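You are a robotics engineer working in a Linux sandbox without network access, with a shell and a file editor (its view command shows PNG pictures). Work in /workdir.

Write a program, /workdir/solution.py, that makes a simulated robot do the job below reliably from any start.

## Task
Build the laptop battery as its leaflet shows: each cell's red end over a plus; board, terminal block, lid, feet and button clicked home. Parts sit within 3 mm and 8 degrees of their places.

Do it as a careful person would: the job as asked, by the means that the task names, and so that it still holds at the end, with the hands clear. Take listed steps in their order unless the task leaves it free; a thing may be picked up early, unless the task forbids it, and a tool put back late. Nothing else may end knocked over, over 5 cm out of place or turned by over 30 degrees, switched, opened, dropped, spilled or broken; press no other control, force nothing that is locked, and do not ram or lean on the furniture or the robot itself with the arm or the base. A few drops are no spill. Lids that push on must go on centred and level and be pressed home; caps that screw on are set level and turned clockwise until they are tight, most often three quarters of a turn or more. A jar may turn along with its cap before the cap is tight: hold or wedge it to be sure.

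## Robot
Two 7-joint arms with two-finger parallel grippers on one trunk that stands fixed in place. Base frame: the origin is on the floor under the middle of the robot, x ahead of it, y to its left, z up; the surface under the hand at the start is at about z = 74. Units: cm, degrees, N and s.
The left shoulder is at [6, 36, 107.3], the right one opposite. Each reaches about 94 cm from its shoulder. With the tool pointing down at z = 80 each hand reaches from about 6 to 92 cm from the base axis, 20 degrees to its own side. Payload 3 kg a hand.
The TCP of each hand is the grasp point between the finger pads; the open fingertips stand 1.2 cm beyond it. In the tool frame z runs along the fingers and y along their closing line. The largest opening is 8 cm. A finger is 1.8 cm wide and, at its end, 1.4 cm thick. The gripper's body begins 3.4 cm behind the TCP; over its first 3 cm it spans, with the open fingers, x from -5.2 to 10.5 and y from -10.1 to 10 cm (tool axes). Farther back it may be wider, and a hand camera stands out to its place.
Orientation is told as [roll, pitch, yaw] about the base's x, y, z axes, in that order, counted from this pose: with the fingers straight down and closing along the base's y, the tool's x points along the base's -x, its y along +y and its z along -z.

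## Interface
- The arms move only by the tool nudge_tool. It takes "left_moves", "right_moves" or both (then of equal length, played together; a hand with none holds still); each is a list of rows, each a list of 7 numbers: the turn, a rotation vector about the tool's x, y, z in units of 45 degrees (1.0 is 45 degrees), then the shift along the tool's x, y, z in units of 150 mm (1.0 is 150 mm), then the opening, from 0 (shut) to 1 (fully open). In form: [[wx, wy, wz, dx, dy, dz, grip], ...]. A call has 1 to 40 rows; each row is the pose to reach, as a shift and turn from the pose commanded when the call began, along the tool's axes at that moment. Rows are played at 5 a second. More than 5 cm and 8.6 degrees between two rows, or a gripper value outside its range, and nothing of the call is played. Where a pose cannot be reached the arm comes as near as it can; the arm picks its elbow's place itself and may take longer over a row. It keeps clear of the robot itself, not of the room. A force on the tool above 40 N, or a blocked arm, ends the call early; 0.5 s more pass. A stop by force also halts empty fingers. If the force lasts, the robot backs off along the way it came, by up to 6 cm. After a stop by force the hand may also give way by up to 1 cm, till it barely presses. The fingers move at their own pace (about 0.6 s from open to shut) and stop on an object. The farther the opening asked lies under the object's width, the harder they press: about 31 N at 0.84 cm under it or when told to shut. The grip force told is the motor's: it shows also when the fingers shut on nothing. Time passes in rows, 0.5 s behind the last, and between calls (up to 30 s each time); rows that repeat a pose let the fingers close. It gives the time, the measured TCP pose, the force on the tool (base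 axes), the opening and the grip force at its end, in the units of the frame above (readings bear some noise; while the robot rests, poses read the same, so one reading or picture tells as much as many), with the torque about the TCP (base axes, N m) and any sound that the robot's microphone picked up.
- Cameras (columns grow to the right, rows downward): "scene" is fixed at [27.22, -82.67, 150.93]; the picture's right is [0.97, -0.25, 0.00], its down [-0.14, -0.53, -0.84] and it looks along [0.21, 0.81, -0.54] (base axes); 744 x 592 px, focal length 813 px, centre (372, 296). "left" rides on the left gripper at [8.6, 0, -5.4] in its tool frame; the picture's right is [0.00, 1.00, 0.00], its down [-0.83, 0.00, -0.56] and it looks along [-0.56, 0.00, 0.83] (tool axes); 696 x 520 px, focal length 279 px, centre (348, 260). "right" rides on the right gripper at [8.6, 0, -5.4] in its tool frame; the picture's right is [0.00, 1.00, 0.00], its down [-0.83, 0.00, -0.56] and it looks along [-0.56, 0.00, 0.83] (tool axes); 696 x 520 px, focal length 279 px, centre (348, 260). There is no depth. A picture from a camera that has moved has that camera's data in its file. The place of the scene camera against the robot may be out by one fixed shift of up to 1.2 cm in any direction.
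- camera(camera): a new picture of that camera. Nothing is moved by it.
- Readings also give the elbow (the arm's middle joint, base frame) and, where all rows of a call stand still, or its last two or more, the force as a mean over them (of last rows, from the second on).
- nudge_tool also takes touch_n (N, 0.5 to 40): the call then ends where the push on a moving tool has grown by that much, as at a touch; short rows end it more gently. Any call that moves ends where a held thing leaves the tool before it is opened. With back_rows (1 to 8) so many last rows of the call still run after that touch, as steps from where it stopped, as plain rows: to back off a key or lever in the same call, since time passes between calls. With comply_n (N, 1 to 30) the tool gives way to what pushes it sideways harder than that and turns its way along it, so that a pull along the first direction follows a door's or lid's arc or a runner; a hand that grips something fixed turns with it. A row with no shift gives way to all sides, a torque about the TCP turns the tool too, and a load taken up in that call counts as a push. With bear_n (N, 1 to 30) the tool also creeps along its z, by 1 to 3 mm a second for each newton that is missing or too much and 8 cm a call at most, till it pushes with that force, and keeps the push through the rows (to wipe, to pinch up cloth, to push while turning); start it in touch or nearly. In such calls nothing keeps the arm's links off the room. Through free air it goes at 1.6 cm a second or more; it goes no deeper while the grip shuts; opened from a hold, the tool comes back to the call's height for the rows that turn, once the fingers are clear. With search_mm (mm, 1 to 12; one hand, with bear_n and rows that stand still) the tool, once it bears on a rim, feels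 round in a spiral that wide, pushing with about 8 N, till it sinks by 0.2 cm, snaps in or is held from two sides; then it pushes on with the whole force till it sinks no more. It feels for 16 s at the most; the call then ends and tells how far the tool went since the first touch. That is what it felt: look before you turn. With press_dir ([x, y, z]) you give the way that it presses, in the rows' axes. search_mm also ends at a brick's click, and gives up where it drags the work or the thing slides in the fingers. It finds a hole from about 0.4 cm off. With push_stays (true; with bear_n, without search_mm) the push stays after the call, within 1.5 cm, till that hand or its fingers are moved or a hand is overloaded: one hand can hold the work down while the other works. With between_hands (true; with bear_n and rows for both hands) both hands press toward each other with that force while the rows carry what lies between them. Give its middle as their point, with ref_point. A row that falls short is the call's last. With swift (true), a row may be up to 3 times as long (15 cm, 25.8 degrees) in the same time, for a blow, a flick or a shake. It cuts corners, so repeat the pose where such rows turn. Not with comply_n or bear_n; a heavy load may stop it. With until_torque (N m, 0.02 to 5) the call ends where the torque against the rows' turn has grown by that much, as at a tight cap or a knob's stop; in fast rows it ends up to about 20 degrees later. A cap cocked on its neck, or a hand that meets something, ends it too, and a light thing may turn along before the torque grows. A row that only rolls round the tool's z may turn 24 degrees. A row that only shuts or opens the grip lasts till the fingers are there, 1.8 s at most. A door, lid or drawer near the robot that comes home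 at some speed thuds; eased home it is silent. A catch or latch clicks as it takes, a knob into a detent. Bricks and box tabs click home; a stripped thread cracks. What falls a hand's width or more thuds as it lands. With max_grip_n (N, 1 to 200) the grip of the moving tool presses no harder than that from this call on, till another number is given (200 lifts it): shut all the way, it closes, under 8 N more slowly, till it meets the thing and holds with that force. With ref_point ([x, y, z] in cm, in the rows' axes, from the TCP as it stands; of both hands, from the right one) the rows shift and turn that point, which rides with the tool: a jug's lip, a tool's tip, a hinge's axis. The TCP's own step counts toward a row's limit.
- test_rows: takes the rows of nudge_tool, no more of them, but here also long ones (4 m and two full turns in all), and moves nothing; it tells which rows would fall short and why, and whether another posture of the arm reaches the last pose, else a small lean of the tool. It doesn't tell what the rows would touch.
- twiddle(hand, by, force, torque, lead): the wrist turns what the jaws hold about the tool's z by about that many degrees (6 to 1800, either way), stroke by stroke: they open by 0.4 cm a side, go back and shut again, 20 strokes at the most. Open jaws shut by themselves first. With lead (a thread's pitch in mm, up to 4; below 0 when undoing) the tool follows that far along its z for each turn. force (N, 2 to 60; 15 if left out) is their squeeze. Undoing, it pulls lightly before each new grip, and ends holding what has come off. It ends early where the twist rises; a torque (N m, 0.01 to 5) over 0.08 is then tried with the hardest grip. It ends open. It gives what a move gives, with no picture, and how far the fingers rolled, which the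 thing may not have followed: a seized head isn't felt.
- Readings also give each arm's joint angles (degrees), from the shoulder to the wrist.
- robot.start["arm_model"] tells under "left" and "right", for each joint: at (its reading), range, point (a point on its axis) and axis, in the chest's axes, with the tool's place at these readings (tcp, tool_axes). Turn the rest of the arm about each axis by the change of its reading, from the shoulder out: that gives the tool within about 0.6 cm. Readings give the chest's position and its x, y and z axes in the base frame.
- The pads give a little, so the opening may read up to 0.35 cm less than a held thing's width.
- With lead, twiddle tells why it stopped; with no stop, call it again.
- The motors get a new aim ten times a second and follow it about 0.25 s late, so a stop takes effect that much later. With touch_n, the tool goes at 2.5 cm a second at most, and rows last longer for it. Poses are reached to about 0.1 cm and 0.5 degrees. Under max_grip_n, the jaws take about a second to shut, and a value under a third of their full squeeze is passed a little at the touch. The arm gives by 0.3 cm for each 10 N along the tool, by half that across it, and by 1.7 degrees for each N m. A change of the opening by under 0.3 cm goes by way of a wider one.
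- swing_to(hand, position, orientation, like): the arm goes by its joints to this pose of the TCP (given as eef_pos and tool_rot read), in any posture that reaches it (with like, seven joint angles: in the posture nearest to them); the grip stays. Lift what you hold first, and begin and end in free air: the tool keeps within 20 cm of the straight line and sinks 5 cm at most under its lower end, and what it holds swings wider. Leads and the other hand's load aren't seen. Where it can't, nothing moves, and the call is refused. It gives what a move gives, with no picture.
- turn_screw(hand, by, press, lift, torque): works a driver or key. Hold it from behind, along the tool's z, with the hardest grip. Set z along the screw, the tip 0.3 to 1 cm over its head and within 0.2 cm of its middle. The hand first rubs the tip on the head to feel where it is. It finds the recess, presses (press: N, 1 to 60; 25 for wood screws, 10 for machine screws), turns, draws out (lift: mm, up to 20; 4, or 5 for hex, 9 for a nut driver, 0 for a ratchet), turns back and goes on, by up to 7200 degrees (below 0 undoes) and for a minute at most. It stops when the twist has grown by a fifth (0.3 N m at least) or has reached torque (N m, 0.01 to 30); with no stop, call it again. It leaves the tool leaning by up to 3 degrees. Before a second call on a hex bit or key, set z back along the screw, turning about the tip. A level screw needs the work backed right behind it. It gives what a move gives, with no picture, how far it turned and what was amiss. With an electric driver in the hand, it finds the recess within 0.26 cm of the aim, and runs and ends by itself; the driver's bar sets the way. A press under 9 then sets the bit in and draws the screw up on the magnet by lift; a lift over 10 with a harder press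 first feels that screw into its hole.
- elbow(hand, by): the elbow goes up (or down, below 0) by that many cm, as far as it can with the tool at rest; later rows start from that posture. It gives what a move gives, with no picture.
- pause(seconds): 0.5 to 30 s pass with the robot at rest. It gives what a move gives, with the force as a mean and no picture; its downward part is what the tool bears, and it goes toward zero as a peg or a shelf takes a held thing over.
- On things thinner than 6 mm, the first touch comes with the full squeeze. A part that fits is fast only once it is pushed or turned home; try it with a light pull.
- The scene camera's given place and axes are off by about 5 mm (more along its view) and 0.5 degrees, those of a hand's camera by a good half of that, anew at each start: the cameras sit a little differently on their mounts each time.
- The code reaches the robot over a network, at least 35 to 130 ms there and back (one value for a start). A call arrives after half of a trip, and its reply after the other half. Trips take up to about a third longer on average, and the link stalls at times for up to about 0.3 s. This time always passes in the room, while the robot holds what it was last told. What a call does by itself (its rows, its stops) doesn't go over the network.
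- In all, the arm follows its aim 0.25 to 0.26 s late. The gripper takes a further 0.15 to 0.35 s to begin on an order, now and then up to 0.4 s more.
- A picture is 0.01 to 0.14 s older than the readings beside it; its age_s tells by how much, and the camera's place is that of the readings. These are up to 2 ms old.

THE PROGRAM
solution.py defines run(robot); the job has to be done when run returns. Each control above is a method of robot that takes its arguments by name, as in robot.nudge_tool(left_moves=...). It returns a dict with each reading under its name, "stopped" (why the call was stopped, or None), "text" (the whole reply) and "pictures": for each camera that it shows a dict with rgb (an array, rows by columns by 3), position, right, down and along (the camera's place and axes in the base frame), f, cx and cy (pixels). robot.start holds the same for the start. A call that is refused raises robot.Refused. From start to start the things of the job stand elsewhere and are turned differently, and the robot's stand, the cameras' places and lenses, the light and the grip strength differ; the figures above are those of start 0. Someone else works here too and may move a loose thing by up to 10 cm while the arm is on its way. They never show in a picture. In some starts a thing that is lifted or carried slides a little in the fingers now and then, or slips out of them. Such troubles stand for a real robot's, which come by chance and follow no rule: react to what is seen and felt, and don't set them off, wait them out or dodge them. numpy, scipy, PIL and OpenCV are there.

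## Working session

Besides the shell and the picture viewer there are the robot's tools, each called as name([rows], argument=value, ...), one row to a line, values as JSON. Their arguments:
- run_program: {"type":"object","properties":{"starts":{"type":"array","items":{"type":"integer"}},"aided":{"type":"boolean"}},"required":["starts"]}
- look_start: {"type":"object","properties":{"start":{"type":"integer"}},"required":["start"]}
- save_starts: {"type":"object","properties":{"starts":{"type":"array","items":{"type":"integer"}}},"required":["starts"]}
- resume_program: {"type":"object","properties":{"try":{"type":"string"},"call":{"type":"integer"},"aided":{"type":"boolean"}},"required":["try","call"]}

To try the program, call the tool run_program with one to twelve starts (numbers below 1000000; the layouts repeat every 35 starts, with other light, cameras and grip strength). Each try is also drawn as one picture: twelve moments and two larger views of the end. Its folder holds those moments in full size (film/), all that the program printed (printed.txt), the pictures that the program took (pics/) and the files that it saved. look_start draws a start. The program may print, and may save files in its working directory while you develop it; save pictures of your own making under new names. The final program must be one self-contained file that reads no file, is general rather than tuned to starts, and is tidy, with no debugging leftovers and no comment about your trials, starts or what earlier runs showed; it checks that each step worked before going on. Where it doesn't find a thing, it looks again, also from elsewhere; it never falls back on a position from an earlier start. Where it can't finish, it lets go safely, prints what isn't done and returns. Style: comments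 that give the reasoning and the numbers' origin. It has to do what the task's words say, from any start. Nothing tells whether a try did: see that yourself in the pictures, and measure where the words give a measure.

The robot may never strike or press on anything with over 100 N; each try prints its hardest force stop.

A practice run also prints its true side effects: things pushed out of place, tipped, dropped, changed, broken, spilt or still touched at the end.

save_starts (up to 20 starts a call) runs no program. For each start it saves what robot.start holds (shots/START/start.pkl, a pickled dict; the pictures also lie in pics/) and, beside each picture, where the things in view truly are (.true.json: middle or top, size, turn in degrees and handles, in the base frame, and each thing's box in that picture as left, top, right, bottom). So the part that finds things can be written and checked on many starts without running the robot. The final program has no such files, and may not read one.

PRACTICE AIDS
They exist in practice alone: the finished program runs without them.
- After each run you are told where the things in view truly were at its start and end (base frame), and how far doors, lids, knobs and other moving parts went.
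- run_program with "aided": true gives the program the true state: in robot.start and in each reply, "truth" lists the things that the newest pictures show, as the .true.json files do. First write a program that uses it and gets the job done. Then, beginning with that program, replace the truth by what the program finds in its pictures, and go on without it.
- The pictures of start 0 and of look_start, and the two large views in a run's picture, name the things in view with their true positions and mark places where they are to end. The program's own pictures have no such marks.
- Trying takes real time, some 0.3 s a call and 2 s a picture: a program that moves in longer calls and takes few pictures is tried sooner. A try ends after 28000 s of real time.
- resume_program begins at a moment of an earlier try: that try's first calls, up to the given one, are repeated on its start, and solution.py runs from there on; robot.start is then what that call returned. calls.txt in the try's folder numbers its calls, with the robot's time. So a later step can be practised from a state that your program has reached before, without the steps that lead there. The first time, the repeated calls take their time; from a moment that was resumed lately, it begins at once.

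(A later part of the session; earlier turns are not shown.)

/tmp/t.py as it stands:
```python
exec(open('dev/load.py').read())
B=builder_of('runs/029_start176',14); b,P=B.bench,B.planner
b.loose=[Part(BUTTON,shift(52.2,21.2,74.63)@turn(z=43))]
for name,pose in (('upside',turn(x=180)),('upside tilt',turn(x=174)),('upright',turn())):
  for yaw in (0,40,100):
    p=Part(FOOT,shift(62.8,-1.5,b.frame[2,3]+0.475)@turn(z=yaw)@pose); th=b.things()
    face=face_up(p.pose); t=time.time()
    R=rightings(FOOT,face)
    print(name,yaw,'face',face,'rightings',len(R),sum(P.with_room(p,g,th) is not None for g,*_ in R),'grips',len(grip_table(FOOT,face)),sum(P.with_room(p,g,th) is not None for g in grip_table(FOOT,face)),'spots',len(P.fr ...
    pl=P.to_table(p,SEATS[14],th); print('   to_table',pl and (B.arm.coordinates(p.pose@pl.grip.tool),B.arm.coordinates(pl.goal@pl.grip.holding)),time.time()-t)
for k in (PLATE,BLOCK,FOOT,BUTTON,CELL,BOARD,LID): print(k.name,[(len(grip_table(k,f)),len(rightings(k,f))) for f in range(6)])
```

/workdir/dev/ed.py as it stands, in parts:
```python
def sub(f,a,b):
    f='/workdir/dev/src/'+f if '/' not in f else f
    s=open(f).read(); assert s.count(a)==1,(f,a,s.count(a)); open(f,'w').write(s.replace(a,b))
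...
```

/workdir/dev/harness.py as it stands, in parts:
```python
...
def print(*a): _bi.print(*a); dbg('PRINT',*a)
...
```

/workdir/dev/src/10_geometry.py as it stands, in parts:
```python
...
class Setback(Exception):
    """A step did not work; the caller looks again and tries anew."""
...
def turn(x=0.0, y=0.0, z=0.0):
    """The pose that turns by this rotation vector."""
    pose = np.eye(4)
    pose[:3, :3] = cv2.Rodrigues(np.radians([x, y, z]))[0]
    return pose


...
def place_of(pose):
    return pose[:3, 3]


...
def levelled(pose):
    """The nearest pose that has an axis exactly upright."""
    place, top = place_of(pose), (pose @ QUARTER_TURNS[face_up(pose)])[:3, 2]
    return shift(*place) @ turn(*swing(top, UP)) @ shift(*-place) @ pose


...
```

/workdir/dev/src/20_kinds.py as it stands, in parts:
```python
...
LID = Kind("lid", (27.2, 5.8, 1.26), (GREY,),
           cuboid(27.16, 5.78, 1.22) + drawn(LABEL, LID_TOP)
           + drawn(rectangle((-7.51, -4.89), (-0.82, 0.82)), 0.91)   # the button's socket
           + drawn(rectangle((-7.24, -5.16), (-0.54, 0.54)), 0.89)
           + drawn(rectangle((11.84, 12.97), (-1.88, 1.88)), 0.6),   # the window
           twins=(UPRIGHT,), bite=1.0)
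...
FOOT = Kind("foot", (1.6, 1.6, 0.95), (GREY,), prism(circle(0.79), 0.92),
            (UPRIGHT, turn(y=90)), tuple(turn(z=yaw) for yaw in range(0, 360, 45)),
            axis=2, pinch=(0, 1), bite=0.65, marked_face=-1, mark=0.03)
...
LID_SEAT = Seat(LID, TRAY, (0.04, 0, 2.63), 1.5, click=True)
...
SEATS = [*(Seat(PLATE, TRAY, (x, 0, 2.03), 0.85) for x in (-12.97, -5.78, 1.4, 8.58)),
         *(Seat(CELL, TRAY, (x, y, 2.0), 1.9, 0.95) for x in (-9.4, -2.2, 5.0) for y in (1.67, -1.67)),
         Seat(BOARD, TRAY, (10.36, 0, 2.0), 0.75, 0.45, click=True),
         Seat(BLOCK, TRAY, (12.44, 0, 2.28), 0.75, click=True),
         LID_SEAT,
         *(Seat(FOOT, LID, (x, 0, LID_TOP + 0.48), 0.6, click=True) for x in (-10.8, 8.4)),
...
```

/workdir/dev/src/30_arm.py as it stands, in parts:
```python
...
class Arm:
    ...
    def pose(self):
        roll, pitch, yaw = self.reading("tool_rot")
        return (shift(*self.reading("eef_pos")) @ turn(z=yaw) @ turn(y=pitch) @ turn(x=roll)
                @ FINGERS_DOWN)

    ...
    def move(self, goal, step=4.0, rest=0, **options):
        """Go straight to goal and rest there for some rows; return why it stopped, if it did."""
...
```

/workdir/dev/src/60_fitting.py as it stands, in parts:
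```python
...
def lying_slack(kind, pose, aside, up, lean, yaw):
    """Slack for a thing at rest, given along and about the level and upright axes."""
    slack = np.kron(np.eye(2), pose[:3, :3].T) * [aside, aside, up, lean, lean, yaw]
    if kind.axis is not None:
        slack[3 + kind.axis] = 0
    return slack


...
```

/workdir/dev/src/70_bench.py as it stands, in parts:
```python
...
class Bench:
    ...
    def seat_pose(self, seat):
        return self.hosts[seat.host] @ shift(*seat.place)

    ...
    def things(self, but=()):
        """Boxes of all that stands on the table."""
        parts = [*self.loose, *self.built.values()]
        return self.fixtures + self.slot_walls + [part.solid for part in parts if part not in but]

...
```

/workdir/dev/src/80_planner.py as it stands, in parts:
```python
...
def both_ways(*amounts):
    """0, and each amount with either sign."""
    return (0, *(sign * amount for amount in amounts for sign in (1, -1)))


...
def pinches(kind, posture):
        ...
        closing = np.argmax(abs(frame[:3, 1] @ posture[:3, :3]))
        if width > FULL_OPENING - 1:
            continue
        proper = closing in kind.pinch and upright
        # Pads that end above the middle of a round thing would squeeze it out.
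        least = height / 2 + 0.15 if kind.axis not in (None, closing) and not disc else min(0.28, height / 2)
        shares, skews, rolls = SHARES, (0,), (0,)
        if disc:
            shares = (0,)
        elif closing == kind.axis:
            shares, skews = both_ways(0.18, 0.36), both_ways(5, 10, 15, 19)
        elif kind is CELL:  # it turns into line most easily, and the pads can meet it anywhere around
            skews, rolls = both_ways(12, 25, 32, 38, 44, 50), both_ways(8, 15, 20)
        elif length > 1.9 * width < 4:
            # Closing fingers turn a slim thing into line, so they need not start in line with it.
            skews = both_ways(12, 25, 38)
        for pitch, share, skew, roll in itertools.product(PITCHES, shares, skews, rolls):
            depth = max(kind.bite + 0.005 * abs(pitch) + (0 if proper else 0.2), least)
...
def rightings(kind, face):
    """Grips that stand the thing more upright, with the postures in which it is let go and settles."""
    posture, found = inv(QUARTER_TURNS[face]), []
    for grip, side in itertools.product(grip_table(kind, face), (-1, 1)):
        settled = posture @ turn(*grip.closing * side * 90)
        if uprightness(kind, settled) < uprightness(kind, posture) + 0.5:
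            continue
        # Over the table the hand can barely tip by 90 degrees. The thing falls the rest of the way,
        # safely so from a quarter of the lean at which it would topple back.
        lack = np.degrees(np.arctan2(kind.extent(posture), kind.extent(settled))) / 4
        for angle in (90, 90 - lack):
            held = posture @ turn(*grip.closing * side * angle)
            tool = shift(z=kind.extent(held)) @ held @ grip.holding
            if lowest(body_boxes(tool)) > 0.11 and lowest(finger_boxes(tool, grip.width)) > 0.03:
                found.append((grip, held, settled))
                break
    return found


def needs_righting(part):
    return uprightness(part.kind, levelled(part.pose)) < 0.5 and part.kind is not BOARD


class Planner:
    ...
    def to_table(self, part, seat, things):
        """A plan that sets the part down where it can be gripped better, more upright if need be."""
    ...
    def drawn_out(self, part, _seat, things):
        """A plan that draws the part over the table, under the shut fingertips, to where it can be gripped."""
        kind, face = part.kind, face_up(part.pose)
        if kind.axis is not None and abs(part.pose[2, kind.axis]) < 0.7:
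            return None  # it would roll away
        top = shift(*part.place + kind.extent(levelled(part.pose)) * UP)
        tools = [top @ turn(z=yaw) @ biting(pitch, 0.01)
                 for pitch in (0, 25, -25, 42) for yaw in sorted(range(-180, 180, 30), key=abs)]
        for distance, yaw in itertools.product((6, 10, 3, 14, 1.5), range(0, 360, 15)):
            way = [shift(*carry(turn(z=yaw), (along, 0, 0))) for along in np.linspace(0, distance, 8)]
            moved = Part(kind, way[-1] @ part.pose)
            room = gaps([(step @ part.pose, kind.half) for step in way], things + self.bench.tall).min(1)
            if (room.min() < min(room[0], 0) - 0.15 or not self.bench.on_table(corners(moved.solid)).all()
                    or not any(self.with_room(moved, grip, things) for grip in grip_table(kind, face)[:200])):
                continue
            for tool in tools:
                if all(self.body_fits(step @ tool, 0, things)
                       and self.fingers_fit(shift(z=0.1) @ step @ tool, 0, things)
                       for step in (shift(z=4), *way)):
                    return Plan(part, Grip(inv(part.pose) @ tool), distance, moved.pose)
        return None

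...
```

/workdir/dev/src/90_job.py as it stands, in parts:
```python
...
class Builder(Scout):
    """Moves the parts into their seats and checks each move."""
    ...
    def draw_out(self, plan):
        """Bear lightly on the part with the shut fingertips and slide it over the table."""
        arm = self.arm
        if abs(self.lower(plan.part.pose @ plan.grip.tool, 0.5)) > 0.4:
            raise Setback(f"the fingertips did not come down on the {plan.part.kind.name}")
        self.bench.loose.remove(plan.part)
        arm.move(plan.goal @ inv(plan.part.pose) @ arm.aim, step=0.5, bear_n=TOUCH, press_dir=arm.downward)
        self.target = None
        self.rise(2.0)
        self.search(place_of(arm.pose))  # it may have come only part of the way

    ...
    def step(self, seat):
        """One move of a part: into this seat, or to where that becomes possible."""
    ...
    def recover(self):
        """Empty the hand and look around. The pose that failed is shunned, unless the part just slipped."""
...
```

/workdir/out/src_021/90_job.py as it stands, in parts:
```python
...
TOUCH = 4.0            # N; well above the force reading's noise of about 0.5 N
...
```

View /workdir/runs/031_start211/film.png

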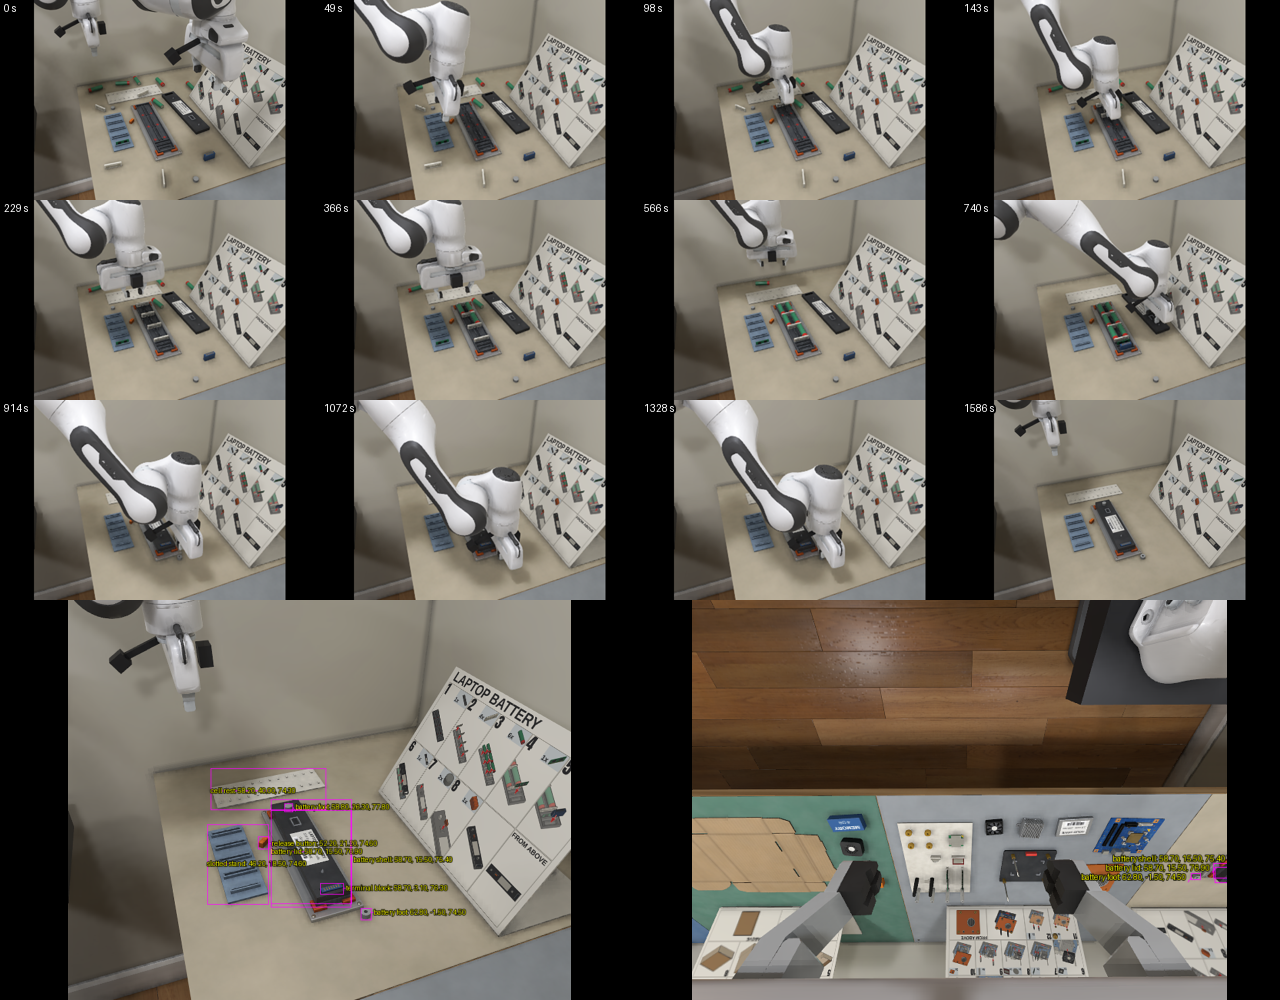

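```bash
cd /workdir && export OMP_NUM_THREADS=1 && cp -r dev/src dev/src_031 && cat > /tmp/e.py <<'E'
exec(open('dev/ed.py').read())
sub('80_planner.py',"""            shares = (0,)
        elif closing""","""            shares = both_ways(0.25)
        elif closing""")
sub('80_planner.py',"""        if kind.axis is not None and abs(part.pose[2, kind.axis]) < 0.7:
            return None  # it would roll away
""","""        if kind.axis is not None:
            return None  # a cell would roll away, and a rubber foot does not slide
""")
sub('90_job.py',"""        arm.move(plan.goal @ inv(plan.part.pose) @ arm.aim, step=0.5, bear_n=TOUCH, press_dir=arm.downward)
""","""        goal = plan.goal @ inv(plan.part.pose) @ arm.aim
        if arm.move(goal, step=0.5, bear_n=TOUCH, press_dir=arm.downward, touch_n=4 * TOUCH):
            raise Setback(f"the {plan.part.kind.name} does not slide")
""")
E
python /tmp/e.py; python /tmp/t.py; cat dev/src/60_fitting.py | sed -n 85,150p
cat > dev/flip.py <<'E'


# ---- practice only: turns small parts upside down and back, to exercise the recovery ----
class _Done(Exception): pass
_plan = Builder.plan
def _fplan(self, seat):
    plan = _plan(self, seat)
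    if plan.seat: raise _Done
    return plan
def _attempt(self, job):
    for _ in range(12):
        try:
            if self.mishap is not None: self.recover()
            else: job()
        except _Done: return True
        except (Setback, self.robot.Refused) as trouble:
            print(f"Looking again, as {trouble}.")
            if self.mishap is None: self.mishap = place_of(self.arm.pose)
    return False
def _fbuild(self):
    b = self.bench; b.hosts[LID] = b.seat_pose(LID_SEAT)
    Builder.plan = _fplan
    for seat in (SEATS[13], SEATS[15], SEATS[11]):
        kind = seat.kind
        for phase in ('over', 'back'):
            kind.marked_face *= -1
            mine = [p for p in b.loose if p.kind is kind]
            for p in mine: p.pose = p.pose @ turn(x=180)
            spare = [p for p in mine if not needs_righting(p)]
            if kind is FOOT and phase == 'back':
                Builder.plan = lambda s, seat: (_ for _ in ()).throw(_Done) if not any(needs_righting(p) for p in b.loose if p.kind is FOOT) else next(s.planner.to_table(p, seat, b.things(but=[p])) for p in b.loose if p.kind is FOOT and needs_righting(p))
            n = SPY.n
            print(kind.name, phase, _attempt(self, lambda: self.step(seat)), n, SPY.n)
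            Builder.plan = _fplan
    done = []
    def drawn(s, seat):
        if done: raise _Done
        done.append(1)
        return next(s.planner.drawn_out(p, seat, b.things(but=[p])) for p in b.loose if p.kind is LID)
    Builder.plan = drawn
    print('drawn', _attempt(self, lambda: self.step(LID_SEAT)))
Builder.build = _fbuild
E
./mk dev/flip.py
```

```text
upside 0 face 5 rightings 48 3 grips 936 187 spots 10
   to_table (array([  62.63,   -2.15,   75.55,   -0.  ,   51.  ,    0.  , -105.  ]), array([  57.3 ,   -5.3 ,   75.66,    0.  ,  -31.33,    0.  , -135.  ])) 4.409923315048218
upside 40 face 5 rightings 48 3 grips 936 174 spots 10
   to_table (array([ 62.46,  -1.99,  75.99,  -0.  , -31.  ,   0.  ,  55.  ]), array([  55.32,   -6.59,   75.65,    0.  ,   51.33,    0.  , -155.  ])) 3.5030367374420166
upside 100 face 5 rightings 48 3 grips 936 174 spots 10
   to_table (array([ 62.8 ,  -1.5 ,  75.34,   0.  ,  -0.  ,   0.  , -80.  ]), array([ 56.61,  -5.99,  75.34,   0.  ,   0.  ,   0.  , -80.  ])) 4.08141303062439
upside tilt 0 face 5 rightings 48 4 grips 936 195 spots 10
   to_table (array([  63.37,   -1.54,   76.2 ,    6.06,  -29.34,    0.  , -196.6 ]), array([  55.47,   -7.13,   75.69,   -0.  ,   51.33,    0.  , -135.  ])) 5.450014352798462
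upside tilt 40 face 5 rightings 48 6 grips 936 191 spots 10
   to_table (array([ 62.46,  -1.99,  75.99,   0.  , -31.  ,   0.  ,  55.  ]), array([  55.34,   -6.58,   75.68,    0.  ,   49.77,    0.  , -155.  ])) 4.953886032104492
upside tilt 100 face 5 rightings 48 5 grips 936 198 spots 10
   to_table (array([ 62.71,  -1.52,  75.52,   6.  ,  -0.  ,   0.  , -80.  ]), array([ 56.61,  -5.99,  75.53,   0.  ,  -0.  ,   0.  , -80.  ])) 5.85178279876709
upright 0 face 0 rightings 0 0 grips 936 190 spots 10
   to_table (array([ 62.8 ,  -1.5 ,  75.54,   0.  ,   0.  ,   0.  , -90.  ]), array([ 56.61,  -5.99,  75.54,   0.  ,   0.  ,   0.  , -90.  ])) 3.4606192111968994
upright 40 face 0 rightings 0 0 grips 936 172 spots 10
   to_table (array([ 62.8 ,  -1.5 ,  75.54,   0.  ,   0.  ,   0.  , -95.  ]), array([ 56.61,  -5.99,  75.54,   0.  ,   0.  ,   0.  , -95.  ])) 3.3329949378967285
upright 100 face 0 rightings 0 0 grips 936 172 spots 10
   to_table (array([ 62.8 ,  -1.5 ,  75.54,   0.  ,   0.  ,   0.  , -95.  ]), array([ 56.61,  -5.99,  75.54,   0.  ,   0.  ,   0.  , -95.  ])) 3.3133645057678223
contact plate [(1872, 0), (1872, 784), (1872, 784), (1872, 2), (1872, 2), (1872, 0)]
terminal block [(1872, 0), (1872, 231), (1872, 231), (468, 9), (468, 9), (1872, 372)]
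foot [(936, 0), (1404, 6), (1404, 6), (1404, 6), (1404, 6), (936, 48)]
button [(1872, 0), (468, 4), (468, 4), (468, 12), (468, 12), (1872, 144)]
cell [(22464, 0), (22464, 32), (22464, 32), (936, 147), (936, 153), (22464, 5926)]
board [(1872, 0), (1872, 336), (1872, 336), (1872, 0), (1872, 0), (1872, 360)]
lid [(236, 0), (1640, 2), (1640, 2), (1874, 184), (1874, 184), (236, 278)]
    `slack` is how far off the guess may be: a matrix that turns six standard normal numbers into
    a change of pose. Many such changes slide towards the nearest edges, and the best one wins;
    each round looks for edges within its reach, in pixels.
    """
    if not views:
        return Part(kind, guess)
    random = np.random.default_rng(0)
    best, support = np.zeros(6), 0.0
    for reach in reaches:
        pose = nudged(guess, slack @ best)
        taps = np.arange(-reach, reach + TAP / 2, TAP)
        found = [edge_evidence(view, kind, pose, screens, taps) for view in views]
        evidence, slope, stagger, weight, lengthwise = (np.concatenate(column) for column in zip(*found))
        if weight.sum() < 12:
            return Part(kind, pose)
        slope = slope @ slack
        tries = best + random.normal(size=(2 + (reach - 5) * 12, 6)) * (reach - 5) / (reaches[0] - 4)
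        tries[0] = best

        def at(table):
            index = np.rint(((tries - best) @ slope.T - stagger + reach) / TAP).astype(int)
            return table[np.arange(len(table)), np.clip(index, 0, len(taps) - 1)]

        for width in (reach / 6, 0.8):
            near = np.exp(-0.5 * ((taps[:, None] - taps) / width) ** 2)
            mass = evidence @ near + 1e-6
            pull = (evidence * taps) @ near / mass + (stagger + slope @ best)[:, None]
            for _ in range(5):
                trust = at(mass / (mass + 0.2)) * weight / (DOTS_PER_CLUE * (width / 2) ** 2)
                normal = (trust[:, None] * slope.T) @ slope + np.eye(6)
                tries = np.linalg.solve(normal, ((trust * at(pull)) @ slope)[..., None])[..., 0]
        shown = np.minimum(at(mass), 1)
        winner = np.argmax(shown @ weight / DOTS_PER_CLUE - (tries ** 2).sum(1) / 2)
        best, support = tries[winner], balanced(shown[winner], weight, lengthwise)
    pose = nudged(guess, slack @ best)
    return Part(kind, pose, support, np.mean(kind.likeness(tones_on(views, pose, kind.core, screens))))


def tones_on(views, pose, points, screens=()):
    """The tones in which the views see these points of a thing (the table's, if none does)."""
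    points = carry(pose, points)
    tones = np.concatenate([view.tones_at(points)[view.sees(points, screens)] for view in views])
    return tones if len(tones) else np.zeros((1, 3))


def lying_slack(kind, pose, aside, up, lean, yaw):
    """Slack for a thing at rest, given along and about the level and upright axes."""
    slack = np.kron(np.eye(2), pose[:3, :3].T) * [aside, aside, up, lean, lean, yaw]
    if kind.axis is not None:
        slack[3 + kind.axis] = 0
    return slack


def held_slack(part, slide, pivot):
    """Slack for a part, posed in the tool's frame, that slides along the pads and pivots between them."""
    nearest = carry(part.pose, np.clip(carry(inv(part.pose), PAD), -part.kind.half, part.kind.half))
    apart = norm((nearest - PAD)[:, ::2], axis=1)
    touch = shift(*PAD[apart < apart.min() + 0.08].mean(0))
    changes = np.diag([slide, 0.02, slide, 0.3, pivot, 0.3])
    return np.column_stack([difference(part.pose, nudged(touch, change) @ inv(touch) @ part.pose)
                            for change in changes])
```

```bash
cd /workdir && export OMP_NUM_THREADS=1 && cat > /tmp/e.py <<'E'
exec(open('dev/ed.py').read())
sub('80_planner.py',"""        settled = posture @ turn(*grip.closing * side * 90)
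""","""        settled = levelled(posture @ turn(*grip.closing * side * 90))
""")
E
python /tmp/e.py; python /tmp/t.py | head -12; grep -n -A42 "def mark_evidence" dev/src/65_search.py; ./mk dev/flip.py
```

```text
upside 0 face 5 rightings 48 3 grips 936 187 spots 10
   to_table (array([ 62.5 ,  -2.01,  75.99,   0.  , -31.  ,   0.  ,  60.  ]), array([  55.37,   -6.7 ,   75.65,   -0.  ,   51.33,    0.  , -150.  ])) 5.284201622009277
upside 40 face 5 rightings 48 3 grips 936 174 spots 10
   to_table (array([ 62.46,  -1.99,  75.99,  -0.  , -31.  ,   0.  ,  55.  ]), array([  55.32,   -6.59,   75.65,    0.  ,   51.33,    0.  , -155.  ])) 4.365677356719971
upside 100 face 5 rightings 48 3 grips 936 174 spots 10
   to_table (array([ 62.46,  -1.99,  75.99,  -0.  , -31.  ,   0.  ,  55.  ]), array([  55.32,   -6.59,   75.65,    0.  ,   51.33,    0.  , -155.  ])) 4.490938663482666
upside tilt 0 face 5 rightings 48 4 grips 936 195 spots 10
   to_table (array([ 62.5 ,  -1.89,  76.04,  -3.1 , -25.77,   0.  ,  60.82]), array([  55.38,   -6.7 ,   75.68,   -0.  ,   51.33,    0.  , -150.  ])) 5.9854841232299805
upside tilt 40 face 5 rightings 48 6 grips 936 191 spots 10
   to_table (array([ 62.46,  -1.99,  75.99,   0.  , -31.  ,   0.  ,  55.  ]), array([  55.34,   -6.58,   75.68,    0.  ,   49.77,    0.  , -155.  ])) 5.942802906036377
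upside tilt 100 face 5 rightings 48 5 grips 936 198 spots 10
   to_table (array([  63.17,   -1.86,   75.83,   -4.4 ,  -26.7 ,    0.  , -213.83]), array([  55.5 ,   -6.51,   75.63,   -0.  ,   51.33,    0.  , -155.  ])) 6.303874492645264
122:def mark_evidence(kind, pose, views, screens):
123-    """Above 0 if the face that should bear the mark looks marked, below 0 if it looks plain."""
124-    face = pose @ shift(z=kind.marked_face * kind.half[2])
125-    points = plane_grid(face, *np.outer(kind.half[:2], (-0.55, 0.55)), 0.04)
126-
127-    def facing(view):
128-        return (kind.marked_face * unit(view.eye - place_of(face)) @ pose[:3, 2] > 0.25
129-                and view.sees(points.reshape(-1, 3), screens).all())
130-
131-    def roughness(view):
132-        lengthwise = view.tones_at(points).mean(int(kind.half[1] > kind.half[0]))
133-        return norm(np.std(lengthwise[3:] - lengthwise[:-3], axis=0))
134-
135-    dbg('MARK', kind.name, pose[:3, 2], *(100 * float(roughness(view)) for view in filter(facing, views)))
136-    return np.log(max(map(roughness, filter(facing, views)), default=kind.mark) / kind.mark)
137-
138-
139-class Sweep:
140-    """Some views of one area of the table, which is given by its spans in the frame."""
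141-
142-    def __init__(self, views, frame, x, y):
143-        self.views, self.frame, self.spans = views, frame, (x, y)
144-        self.charts = {}
145-
146-    def covers(self, place):
147-        return all(low < at < high for at, (low, high) in zip(carry(inv(self.frame), place), self.spans))
148-
149-    def chart(self, height, pitch):
150-        """The chart at the nearest half cm of height, which is close enough for a rough pose."""
151-        key = round(height * 2) / 2, pitch
152-        if key not in self.charts:
153-            self.charts[key] = Chart(self.views, self.frame @ shift(z=key[0]), *self.spans, pitch)
154-        return self.charts[key]
155-
156-    def guesses(self, kind, posture, floor, allowed, count):
157-        """(score, rough pose) where such a thing may rest on a floor this high above the table."""
158-        pitch = 0.25 if max(kind.size) > 10 else 0.1
159-        chart = self.chart(floor + top_outline(kind, posture)[0], pitch)
160-        height = self.frame[2, 3] + floor + kind.extent(posture)
161-        return [(score, shift(*place[:2], height) @ turn(z=yaw_of(self.frame) + yaw) @ posture)
162-                for score, place, yaw in outline_matches(chart, kind, posture, allowed, count)]
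163-
164-
```

run_program(starts=[1,2,3,5,8,12], aided=true)

```text
start 1: the program ran to its end; ended at 656 s after 373 calls; force stops 0; side effects: none; picture: runs/032_start1/film.png
truly, at the start (base frame, cm): battery cell middle [84.0, 36.1, 74.9], turned 92.0 degrees; battery cell middle [42.7, 49.2, 74.9], turned -167.0 degrees; battery cell middle [65.1, 28.6, 74.9], turned 106.0 degrees; battery cell middle [72.1, 44.6, 74.9], turned -83.0 degrees; battery cell middle [62.3, 49.7, 74.9], turned 93.0 degrees; battery cell middle [55.3, 49.5, 74.9], turned -15.0 degrees; contact plate middle [54.0, -7.2, 74.9], turned -16.0 degrees; contact plate middle [41.4, 2.4, 74.9], turned -96.0 degrees; contact plate middle [42.4, 33.3, 74.9], turned -143.0 degrees; contact plate middle [61.6, 36.9, 75.5], turned 105.0 degrees; protection board middle [46.2, 10.5, 75.4], turned -90.0 degrees; terminal block middle [70.3, -4.7, 75.2], turned 93.0 degrees; battery lid middle [73.2, 20.5, 74.9], turned 96.0 degrees; battery foot middle [47.2, 32.3, 74.5], turned 133.0 degrees; battery foot middle [62.7, -10.5, 74.5], turned 139.0 degrees; release button middle [52.2, 21.2, 74.6], turned 43.0 degrees
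truly, at the end (base frame, cm): battery cell middle [84.0, 36.1, 74.9], turned 92.0 degrees; battery cell middle [42.7, 49.2, 74.9], turned -167.0 degrees; battery cell middle [65.1, 28.6, 74.9], turned 106.0 degrees; battery cell middle [72.1, 44.6, 74.9], turned -83.0 degrees; battery cell middle [62.3, 49.7, 74.9], turned 93.0 degrees; battery cell middle [55.3, 49.5, 74.9], turned -15.0 degrees; contact plate middle [54.0, -7.2, 74.9], turned -16.0 degrees; contact plate middle [41.4, 2.4, 74.9], turned -96.0 degrees; contact plate middle [42.4, 33.3, 74.9], turned -143.0 degrees; contact plate middle [61.6, 36.9, 75.5], turned 105.0 degrees; protection board middle [46.2, 10.5, 75.4], turned -90.0 degrees; terminal block middle [60.9, -6.3, 75.2], turned 154.0 degrees; battery lid middle [72.3, 15.5, 74.9], turned 96.0 degrees; battery foot middle [49.0, -13.6, 74.5], turned 72.0 degrees; battery foot middle [49.0, -6.2, 74.5], turned -45.0 degrees; release button middle [49.0, 2.7, 74.6], turned 72.0 degrees
foot over True 45 113
foot back True 113 178
button over True 178 222
button back True 222 265
terminal block over True 265 310
terminal block back True 310 355
Looking again, as the lid is no longer where it was.
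drawn True
Not built in: contact plate, contact plate, contact plate, contact plate, cell, cell, cell, cell, cell, cell, board, terminal block, lid, foot, foot, button.

start 2: the program ran to its end; ended at 697 s after 401 calls; force stops 0; side effects: none; picture: runs/032_start2/film.png
truly, at the start (base frame, cm): battery cell middle [63.1, 43.9, 75.3], turned 175.0 degrees; battery cell middle [39.9, 5.3, 74.9], turned -105.0 degrees; battery cell middle [78.9, 46.1, 74.9], turned -68.0 degrees; battery cell middle [65.5, 20.4, 74.9], turned -90.0 degrees; battery cell middle [72.5, 38.1, 74.9], turned 84.0 degrees; battery cell middle [54.5, 48.1, 74.9], turned 154.0 degrees; contact plate middle [38.8, 34.3, 74.9], turned -62.0 degrees; contact plate middle [39.6, -3.2, 74.9], turned 84.0 degrees; contact plate middle [46.9, 4.3, 74.9], turned -131.0 degrees; contact plate middle [47.4, -2.5, 74.9], turned -66.0 degrees; protection board middle [47.1, 14.0, 75.4], turned -87.0 degrees; terminal block middle [55.8, -14.9, 75.2], turned -82.0 degrees; battery lid middle [70.0, 14.5, 74.9], turned -89.0 degrees; battery foot middle [38.8, 18.5, 74.5], turned 152.0 degrees; battery foot middle [66.0, -10.7, 74.5], turned 82.0 degrees; release button middle [73.7, -5.8, 74.6], turned -60.0 degrees
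truly, at the end (base frame, cm): battery cell middle [63.1, 43.9, 75.3], turned 175.0 degrees; battery cell middle [39.9, 5.3, 74.9], turned -105.0 degrees; battery cell middle [78.9, 46.1, 74.9], turned -68.0 degrees; battery cell middle [65.5, 20.4, 74.9], turned -90.0 degrees; battery cell middle [72.5, 38.1, 74.9], turned 84.0 degrees; battery cell middle [54.5, 48.1, 74.9], turned 154.0 degrees; contact plate middle [38.8, 34.3, 74.9], turned -62.0 degrees; contact plate middle [39.6, -3.2, 74.9], turned 84.0 degrees; contact plate middle [46.9, 4.3, 74.9], turned -131.0 degrees; contact plate middle [47.4, -2.5, 74.9], turned -66.0 degrees; protection board middle [47.1, 14.0, 75.4], turned -87.0 degrees; terminal block middle [57.8, -12.4, 75.2], turned -52.0 degrees; battery lid middle [70.1, 14.2, 74.9], turned -89.0 degrees; battery foot middle [56.5, -4.8, 74.5], turned 46.0 degrees; battery foot middle [52.0, -9.3, 74.5], turned 123.0 degrees; release button middle [47.3, -13.7, 74.6], turned 29.0 degrees
foot over True 45 130
foot back True 130 213
button over True 213 256
button back True 256 296
terminal block over True 296 338
terminal block back True 338 380
Looking again, as the lid does not slide.
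drawn True
Not built in: contact plate, contact plate, contact plate, contact plate, cell, cell, cell, cell, cell, cell, board, terminal block, lid, foot, foot, button.

start 3: the program ran to its end; ended at 702 s after 394 calls; force stops 0; side effects: none; picture: runs/032_start3/film.png
truly, at the start (base frame, cm): battery cell middle [59.7, 33.8, 75.1], turned -74.0 degrees; battery cell middle [47.7, 20.5, 74.9], turned 125.0 degrees; battery cell middle [64.4, 49.4, 74.9], turned 157.0 degrees; battery cell middle [81.3, 30.0, 74.9], turned 170.0 degrees; battery cell middle [84.8, 49.9, 74.9], turned -108.0 degrees; battery cell middle [75.1, 41.1, 75.4], turned -54.0 degrees; contact plate middle [59.3, 5.2, 74.9], turned 120.0 degrees; contact plate middle [49.8, 30.9, 74.9], turned -179.0 degrees; contact plate middle [55.0, 48.4, 74.9], turned 32.0 degrees; contact plate middle [82.1, -10.5, 74.9], turned 79.0 degrees; protection board middle [56.2, 10.5, 75.4], turned -90.0 degrees; terminal block middle [61.7, -0.8, 75.2], turned -14.0 degrees; battery lid middle [81.6, 12.4, 74.9], turned -98.0 degrees; battery foot middle [48.1, 10.9, 74.5], turned -14.0 degrees; battery foot middle [48.1, 0.4, 74.5], turned -135.0 degrees; release button middle [60.3, -7.1, 74.6], turned -56.0 degrees
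truly, at the end (base frame, cm): battery cell middle [59.7, 33.8, 75.1], turned -74.0 degrees; battery cell middle [47.7, 20.5, 74.9], turned 125.0 degrees; battery cell middle [81.3, 30.0, 74.9], turned 170.0 degrees; battery cell middle [84.8, 49.9, 74.9], turned -108.0 degrees; battery cell middle [75.1, 41.1, 75.4], turned -54.0 degrees; contact plate middle [59.3, 5.2, 74.9], turned 120.0 degrees; contact plate middle [49.8, 30.9, 74.9], turned -179.0 degrees; contact plate middle [82.1, -10.5, 74.9], turned 79.0 degrees; protection board middle [56.2, 10.5, 75.4], turned -90.0 degrees; terminal block middle [60.4, -0.3, 75.2], turned -42.0 degrees; battery lid middle [81.3, 12.1, 74.9], turned -98.0 degrees; battery foot middle [54.7, -9.1, 74.5], turned -7.0 degrees; battery foot middle [56.2, -1.5, 74.5], turned 51.0 degrees; release button middle [60.6, -7.6, 74.6], turned 35.0 degrees; cell rest middle [68.2, 40.0, 74.3], turned -90.0 degrees; slotted stand middle [56.2, 18.5, 74.6], turned -90.0 degrees
foot over True 45 132
foot back True 132 197
button over True 197 238
button back True 238 284
terminal block over True 284 327
terminal block back True 327 373
Looking again, as the lid does not slide.
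drawn True
Not built in: contact plate, contact plate, contact plate, contact plate, cell, cell, cell, cell, cell, cell, board, terminal block, lid, foot, foot, button.

start 5: the program ran to its end; ended at 674 s after 380 calls; force stops 0; side effects: none; picture: runs/032_start5/film.png
truly, at the start (base frame, cm): battery cell middle [38.6, 35.8, 74.9], turned 171.0 degrees; battery cell middle [58.4, 46.1, 75.2], turned 102.0 degrees; battery cell middle [74.5, 44.9, 74.9], turned 111.0 degrees; battery cell middle [49.8, 50.0, 74.9], turned -34.0 degrees; battery cell middle [64.6, 50.0, 74.9], turned 86.0 degrees; battery cell middle [40.8, 45.4, 74.9], turned -170.0 degrees; contact plate middle [60.5, 38.7, 75.3], turned 155.0 degrees; contact plate middle [44.8, 29.7, 75.4], turned -105.0 degrees; contact plate middle [72.6, -10.7, 74.9], turned 49.0 degrees; contact plate middle [64.3, 34.0, 74.9], turned 97.0 degrees; protection board middle [43.5, 12.4, 75.4], turned -90.0 degrees; terminal block middle [45.5, -4.8, 75.2], turned -92.0 degrees; battery lid middle [73.5, 16.8, 74.9], turned -90.0 degrees; battery foot middle [55.2, -3.8, 74.5], turned 40.0 degrees; battery foot middle [72.5, -0.1, 74.5], turned 90.0 degrees; release button middle [51.5, 0.2, 74.6], turned 131.0 degrees
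truly, at the end (base frame, cm): battery cell middle [38.6, 35.8, 74.9], turned 171.0 degrees; battery cell middle [58.4, 46.1, 75.2], turned 102.0 degrees; battery cell middle [74.5, 44.9, 74.9], turned 111.0 degrees; battery cell middle [49.8, 50.0, 74.9], turned -34.0 degrees; battery cell middle [64.6, 50.0, 74.9], turned 86.0 degrees; battery cell middle [40.8, 45.4, 74.9], turned -170.0 degrees; contact plate middle [60.5, 38.7, 75.3], turned 155.0 degrees; contact plate middle [44.8, 29.7, 75.4], turned -105.0 degrees; contact plate middle [72.6, -10.7, 74.9], turned 49.0 degrees; contact plate middle [64.3, 34.0, 74.9], turned 97.0 degrees; protection board middle [43.5, 12.4, 75.4], turned -90.0 degrees; terminal block middle [47.7, -3.5, 75.2], turned -167.0 degrees; battery lid middle [73.0, 17.7, 74.9], turned -90.0 degrees; battery foot middle [56.3, -6.3, 74.5], turned 17.0 degrees; battery foot middle [52.3, -10.6, 74.5], turned 13.0 degrees; release button middle [48.8, 4.1, 74.6], turned 44.0 degrees
foot over True 45 107
foot back True 107 167
button over True 167 208
button back True 208 249
Looking again, as the hand did not arrive (stopped in row 1 (left hand): the held thing left the tool; the commanded pose is now the measured one).
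terminal block over True 249 314
terminal block back True 314 356
drawn True
Not built in: contact plate, contact plate, contact plate, contact plate, cell, cell, cell, cell, cell, cell, board, terminal block, lid, foot, foot, button.

start 8: the program ran to its end; ended at 675 s after 381 calls; force stops 0; side effects: none; picture: runs/032_start8/film.png
truly, at the start (base frame, cm): battery cell middle [68.5, 44.4, 74.9], turned 32.0 degrees; battery cell middle [34.0, 39.6, 75.1], turned 33.0 degrees; battery cell middle [57.9, 31.0, 74.9], turned -25.0 degrees; battery cell middle [65.6, 22.5, 74.9], turned -106.0 degrees; battery cell middle [52.2, 50.2, 74.9], turned 110.0 degrees; battery cell middle [35.5, 48.3, 74.9], turned 138.0 degrees; contact plate middle [35.0, 6.1, 74.2], turned -123.0 degrees; contact plate middle [29.9, 23.6, 74.9], turned 31.0 degrees; contact plate middle [38.6, 33.2, 74.9], turned -95.0 degrees; contact plate middle [29.0, 15.1, 74.9], turned -175.0 degrees; protection board middle [36.2, 10.5, 75.4], turned -90.0 degrees; terminal block middle [28.4, 31.1, 75.2], turned -159.0 degrees; battery lid middle [61.9, 3.5, 74.9], turned 99.0 degrees; battery foot middle [42.8, 5.3, 74.5], turned 90.0 degrees; battery foot middle [42.7, 18.3, 74.5], turned -35.0 degrees; release button middle [38.4, 1.7, 74.6], turned 15.0 degrees
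truly, at the end (base frame, cm): battery cell middle [68.5, 44.4, 74.9], turned 32.0 degrees; battery cell middle [34.0, 39.6, 75.1], turned 33.0 degrees; battery cell middle [57.9, 31.0, 74.9], turned -25.0 degrees; battery cell middle [65.6, 22.5, 74.9], turned -106.0 degrees; battery cell middle [52.2, 50.2, 74.9], turned 110.0 degrees; battery cell middle [35.5, 48.3, 74.9], turned 138.0 degrees; contact plate middle [35.0, 6.1, 74.2], turned -123.0 degrees; contact plate middle [29.9, 23.6, 74.9], turned 31.0 degrees; contact plate middle [38.6, 33.2, 74.9], turned -95.0 degrees; contact plate middle [29.0, 15.1, 74.9], turned -175.0 degrees; protection board middle [36.2, 10.5, 75.4], turned -90.0 degrees; terminal block middle [55.5, -7.8, 75.2], turned 142.0 degrees; battery lid middle [61.9, 3.9, 74.9], turned 99.0 degrees; battery foot middle [42.4, -7.8, 74.5], turned 74.0 degrees; battery foot middle [49.9, -6.1, 74.5], turned -18.0 degrees; release button middle [46.7, -12.4, 74.6], turned -104.0 degrees
foot over True 53 118
foot back True 118 183
button over True 183 226
button back True 226 268
terminal block over True 268 313
terminal block back True 313 360
Looking again, as the lid does not slide.
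drawn True
Not built in: contact plate, contact plate, contact plate, contact plate, cell, cell, cell, cell, cell, cell, board, terminal block, lid, foot, foot, button.

start 12: the program ran to its end; ended at 684 s after 381 calls; force stops 0; side effects: none; picture: runs/032_start12/film.png
truly, at the start (base frame, cm): battery cell middle [59.5, 54.6, 74.9], turned 38.0 degrees; battery cell middle [45.3, 38.6, 74.9], turned -15.0 degrees; battery cell middle [63.3, 38.5, 75.1], turned -32.0 degrees; battery cell middle [50.0, 53.4, 74.9], turned 35.0 degrees; battery cell middle [67.9, 56.2, 74.9], turned 163.0 degrees; battery cell middle [74.8, 50.5, 75.1], turned 82.0 degrees; contact plate middle [49.6, 3.0, 74.9], turned -132.0 degrees; contact plate middle [75.8, 27.9, 74.9], turned -68.0 degrees; contact plate middle [75.2, 41.0, 74.7], turned -29.0 degrees; contact plate middle [51.0, 8.9, 74.9], turned -134.0 degrees; protection board middle [51.8, 16.1, 75.4], turned -88.0 degrees; terminal block middle [43.2, 30.5, 75.2], turned 128.0 degrees; battery lid middle [74.4, 8.3, 74.9], turned 82.0 degrees; battery foot middle [50.9, -6.2, 74.5], turned -120.0 degrees; battery foot middle [57.8, 35.1, 74.5], turned 9.0 degrees; release button middle [60.0, -4.8, 74.6], turned -136.0 degrees
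truly, at the end (base frame, cm): battery cell middle [59.5, 54.6, 74.9], turned 38.0 degrees; battery cell middle [63.3, 38.5, 75.1], turned -32.0 degrees; battery cell middle [67.9, 56.2, 74.9], turned 163.0 degrees; battery cell middle [74.8, 50.5, 75.1], turned 82.0 degrees; contact plate middle [49.6, 3.0, 74.9], turned -132.0 degrees; contact plate middle [75.8, 27.9, 74.9], turned -68.0 degrees; contact plate middle [75.2, 41.0, 74.7], turned -29.0 degrees; contact plate middle [51.0, 8.9, 74.9], turned -134.0 degrees; protection board middle [51.7, 16.1, 75.4], turned -89.0 degrees; terminal block middle [73.6, 33.3, 75.2], turned -22.0 degrees; battery lid middle [72.9, 5.6, 74.9], turned 82.0 degrees; battery foot middle [54.1, -8.4, 74.5], turned 161.0 degrees; battery foot middle [61.6, 0.4, 74.5], turned -27.0 degrees; release button middle [64.4, -5.3, 74.6], turned 105.0 degrees; slotted stand middle [51.6, 24.1, 74.6], turned -89.0 degrees; cell rest middle [63.0, 43.9, 74.3], turned -90.0 degrees
foot over True 45 111
foot back True 111 177
button over True 177 222
button back True 222 266
terminal block over True 266 309
terminal block back True 309 358
drawn True
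Not built in: contact plate, contact plate, contact plate, contact plate, cell, cell, cell, cell, cell, cell, board, terminal block, lid, foot, foot, button.
```

```bash
cd /workdir && python - <<'E'
import json,glob
for r in sorted(glob.glob('runs/032_*')):
    seq={}
    for l in open(r+'/views.jsonl'):
        m=json.loads(l)
        T=[t for t in m['truth'] or []]
        for name in ('battery foot','release button','terminal block'):
            ts=[t['tilt'] for t in T if t['name']==name]
            if len(ts)==(2 if 'foot' in name else 1):
                s=seq.setdefault(name,[]); v=tuple(int(round(x/10)*10) for x in ts)
                if not s or s[-1]!=v: s.append(v)
    print(r[9:],*[ ' '.join('/'.join(map(str,v)) for v in s)+' |' for s in seq.values()])
E
for f in runs/032_*/log.txt; do echo == $f; grep "PLAN.* 0.0$" $f | cut -c1-150; grep -B1 -A1 "'bear_n': 4" $f | cut -c1-290; done
```

```text
start1 0/0 0/90 90/90 180/90 180/0 90/0 0/0 | 0 90 0 | 0 90 0 |
start12 0/0 0/90 90/90 90/180 0/180 0/90 0/0 | 0 90 0 | 0 90 0 |
start2 0/0 0/90 90/90 90/180 0/180 0/90 0/0 | 0 90 180 90 0 | 0 90 0 |
start3 0/0 0/90 80/90 80/180 0/180 0/80 0/0 | 0 90 180 90 0 | 0 90 180 90 0 |
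start5 0/0 90/0 90/90 180/90 180/0 90/0 0/0 | 0 90 180 90 0 | 0 90 0 |
start8 0/0 90/0 90/90 90/180 0/180 0/90 0/0 | 0 90 0 | 0 90 180 90 0 |
== runs/032_start1/log.txt
PLAN lid False 6 [73.19 20.52 76.51 -0.   -0.    0.    0.  ] 0.0
== runs/032_start12/log.txt
PLAN lid False 6 [74.43  8.27 76.52  0.   -0.    0.    0.  ] 0.0
  . 362 t652 {'touch_n': 4.0} [74.47, 8.21, 76.52] [0.1, 0.0, -0.1] F [1.0, -0.8, 0.4] w 0.03 q [53, 72, -48, 71, 54, 60, -1] e 14 in row 8 (left hand): the force on the tool changed by as much as was asked; the commanded p  | y lid [0.1 0.1 1.6] tilt 0
  . 363 t655 {'bear_n': 4.0, 'touch_n': 16.0} [71.5, 3.06, 76.5] [0.1, 0.0, 0.0] F [-0.5, 3.9, 5.2] w 0.03 q [58, 70, -47, 73, 54, 59, 3] e 12   
  . 364 t657  [71.4, 2.98, 80.59] [0.1, 0.0, 0.0] F [0.0, 0.3, -0.9] w 0.03 q [60, 66, -49, 76, 51, 61, 4] e 13   
== runs/032_start2/log.txt
PLAN lid False 10 [70.02 14.44 76.52  0.   -0.    0.   -0.  ] 0.0
  . 384 t672 {'touch_n': 4.0} [70.01, 14.47, 76.51] [0.0, -0.1, -0.1] F [-0.6, 0.0, -0.5] w 0.01 q [18, 47, 1, 95, -2, 37, 19] e 27 in row 7 (left hand): the force on the tool changed by as much as was asked; the commanded p  | y lid [0.  0.  1.6] tilt 0
  . 385 t674 {'bear_n': 4.0, 'touch_n': 16.0} [69.98, 12.87, 76.51] [0.0, 0.0, -0.1] F [-1.1, -0.9, 1.1] w 0.01 q [19, 48, 1, 94, -2, 38, 21] e 26 in row 5 (left hand): the force on the tool changed by as much as was asked; the commanded p  | y lid [-0.1  1.3  1.6] tilt 0
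PRINT Looking again, as the lid does not slide.
== runs/032_start3/log.txt
PLAN lid False 6 [  81.72   12.65   76.76   -0.     25.      0.   -120.  ] 0.0
  . 377 t676 {'touch_n': 4.0} [81.8, 12.6, 76.76] [-0.2, 25.0, -120.2] F [-0.3, 0.5, 0.4] w 0.01 q [34, 73, -23, 52, -3, 55, -91] e 21 in row 8 (left hand): the force on the tool changed by as much as was asked; the commanded p  | y lid [-1.  -0.1  1.6] tilt 0
  . 378 t678 {'bear_n': 4.0, 'touch_n': 16.0} [80.54, 11.38, 76.77] [0.0, 25.2, -120.1] F [-1.4, -1.2, 2.9] w 0.01 q [36, 71, -23, 57, -4, 53, -90] e 19 in row 6 (left hand): the force on the tool changed by as much as was asked; the commanded p  | y lid [0.1 0.3 2.1] tilt 0
PRINT Looking again, as the lid does not slide.
== runs/032_start5/log.txt
PLAN lid False 6 [73.47 16.78 76.52 -0.    0.    0.    0.  ] 0.0
  . 360 t636 {'touch_n': 4.0} [73.5, 16.78, 76.51] [0.2, 0.0, -0.1] F [0.5, 0.7, 0.0] w 0.0 q [46, 60, -37, 85, 43, 50, -6] e 18 in row 9 (left hand): the force on the tool changed by as much as was asked; the commanded p  | y lid [0.  0.  1.6] tilt 0
  . 361 t639 {'bear_n': 4.0, 'touch_n': 16.0} [70.52, 22.0, 76.52] [-0.1, -0.2, -0.1] F [1.2, -1.5, 2.7] w 0.0 q [45, 54, -37, 97, 44, 44, -13] e 18   
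  . 362 t640  [70.54, 22.0, 80.59] [0.0, -0.2, -0.1] F [0.0, 0.0, -0.3] w 0.0 q [47, 50, -39, 99, 41, 47, -12] e 19   
== runs/032_start8/log.txt
PLAN lid False 6 [61.89  3.53 76.48  0.    0.    0.    0.  ] 0.0
  . 364 t650 {'touch_n': 4.0} [61.84, 3.54, 76.53] [0.1, 0.4, 0.3] F [-0.8, -0.5, 1.4] w 0.0 q [50, 46, -20, 102, 25, 37, 15] e 16 in row 8 (left hand): the force on the tool changed by as much as was asked; the commanded p  | y lid [-0.1 -0.   1.6] tilt 0
  . 365 t651 {'bear_n': 4.0, 'touch_n': 16.0} [61.88, 4.72, 76.51] [0.0, -0.1, 0.1] F [-0.2, -1.2, 0.7] w 0.0 q [49, 45, -20, 104, 25, 36, 14] e 17 in row 5 (left hand): the force on the tool changed by as much as was asked; the commanded p  | y lid [-0.  -0.8  1.6] tilt 0
PRINT Looking again, as the lid does not slide.
```

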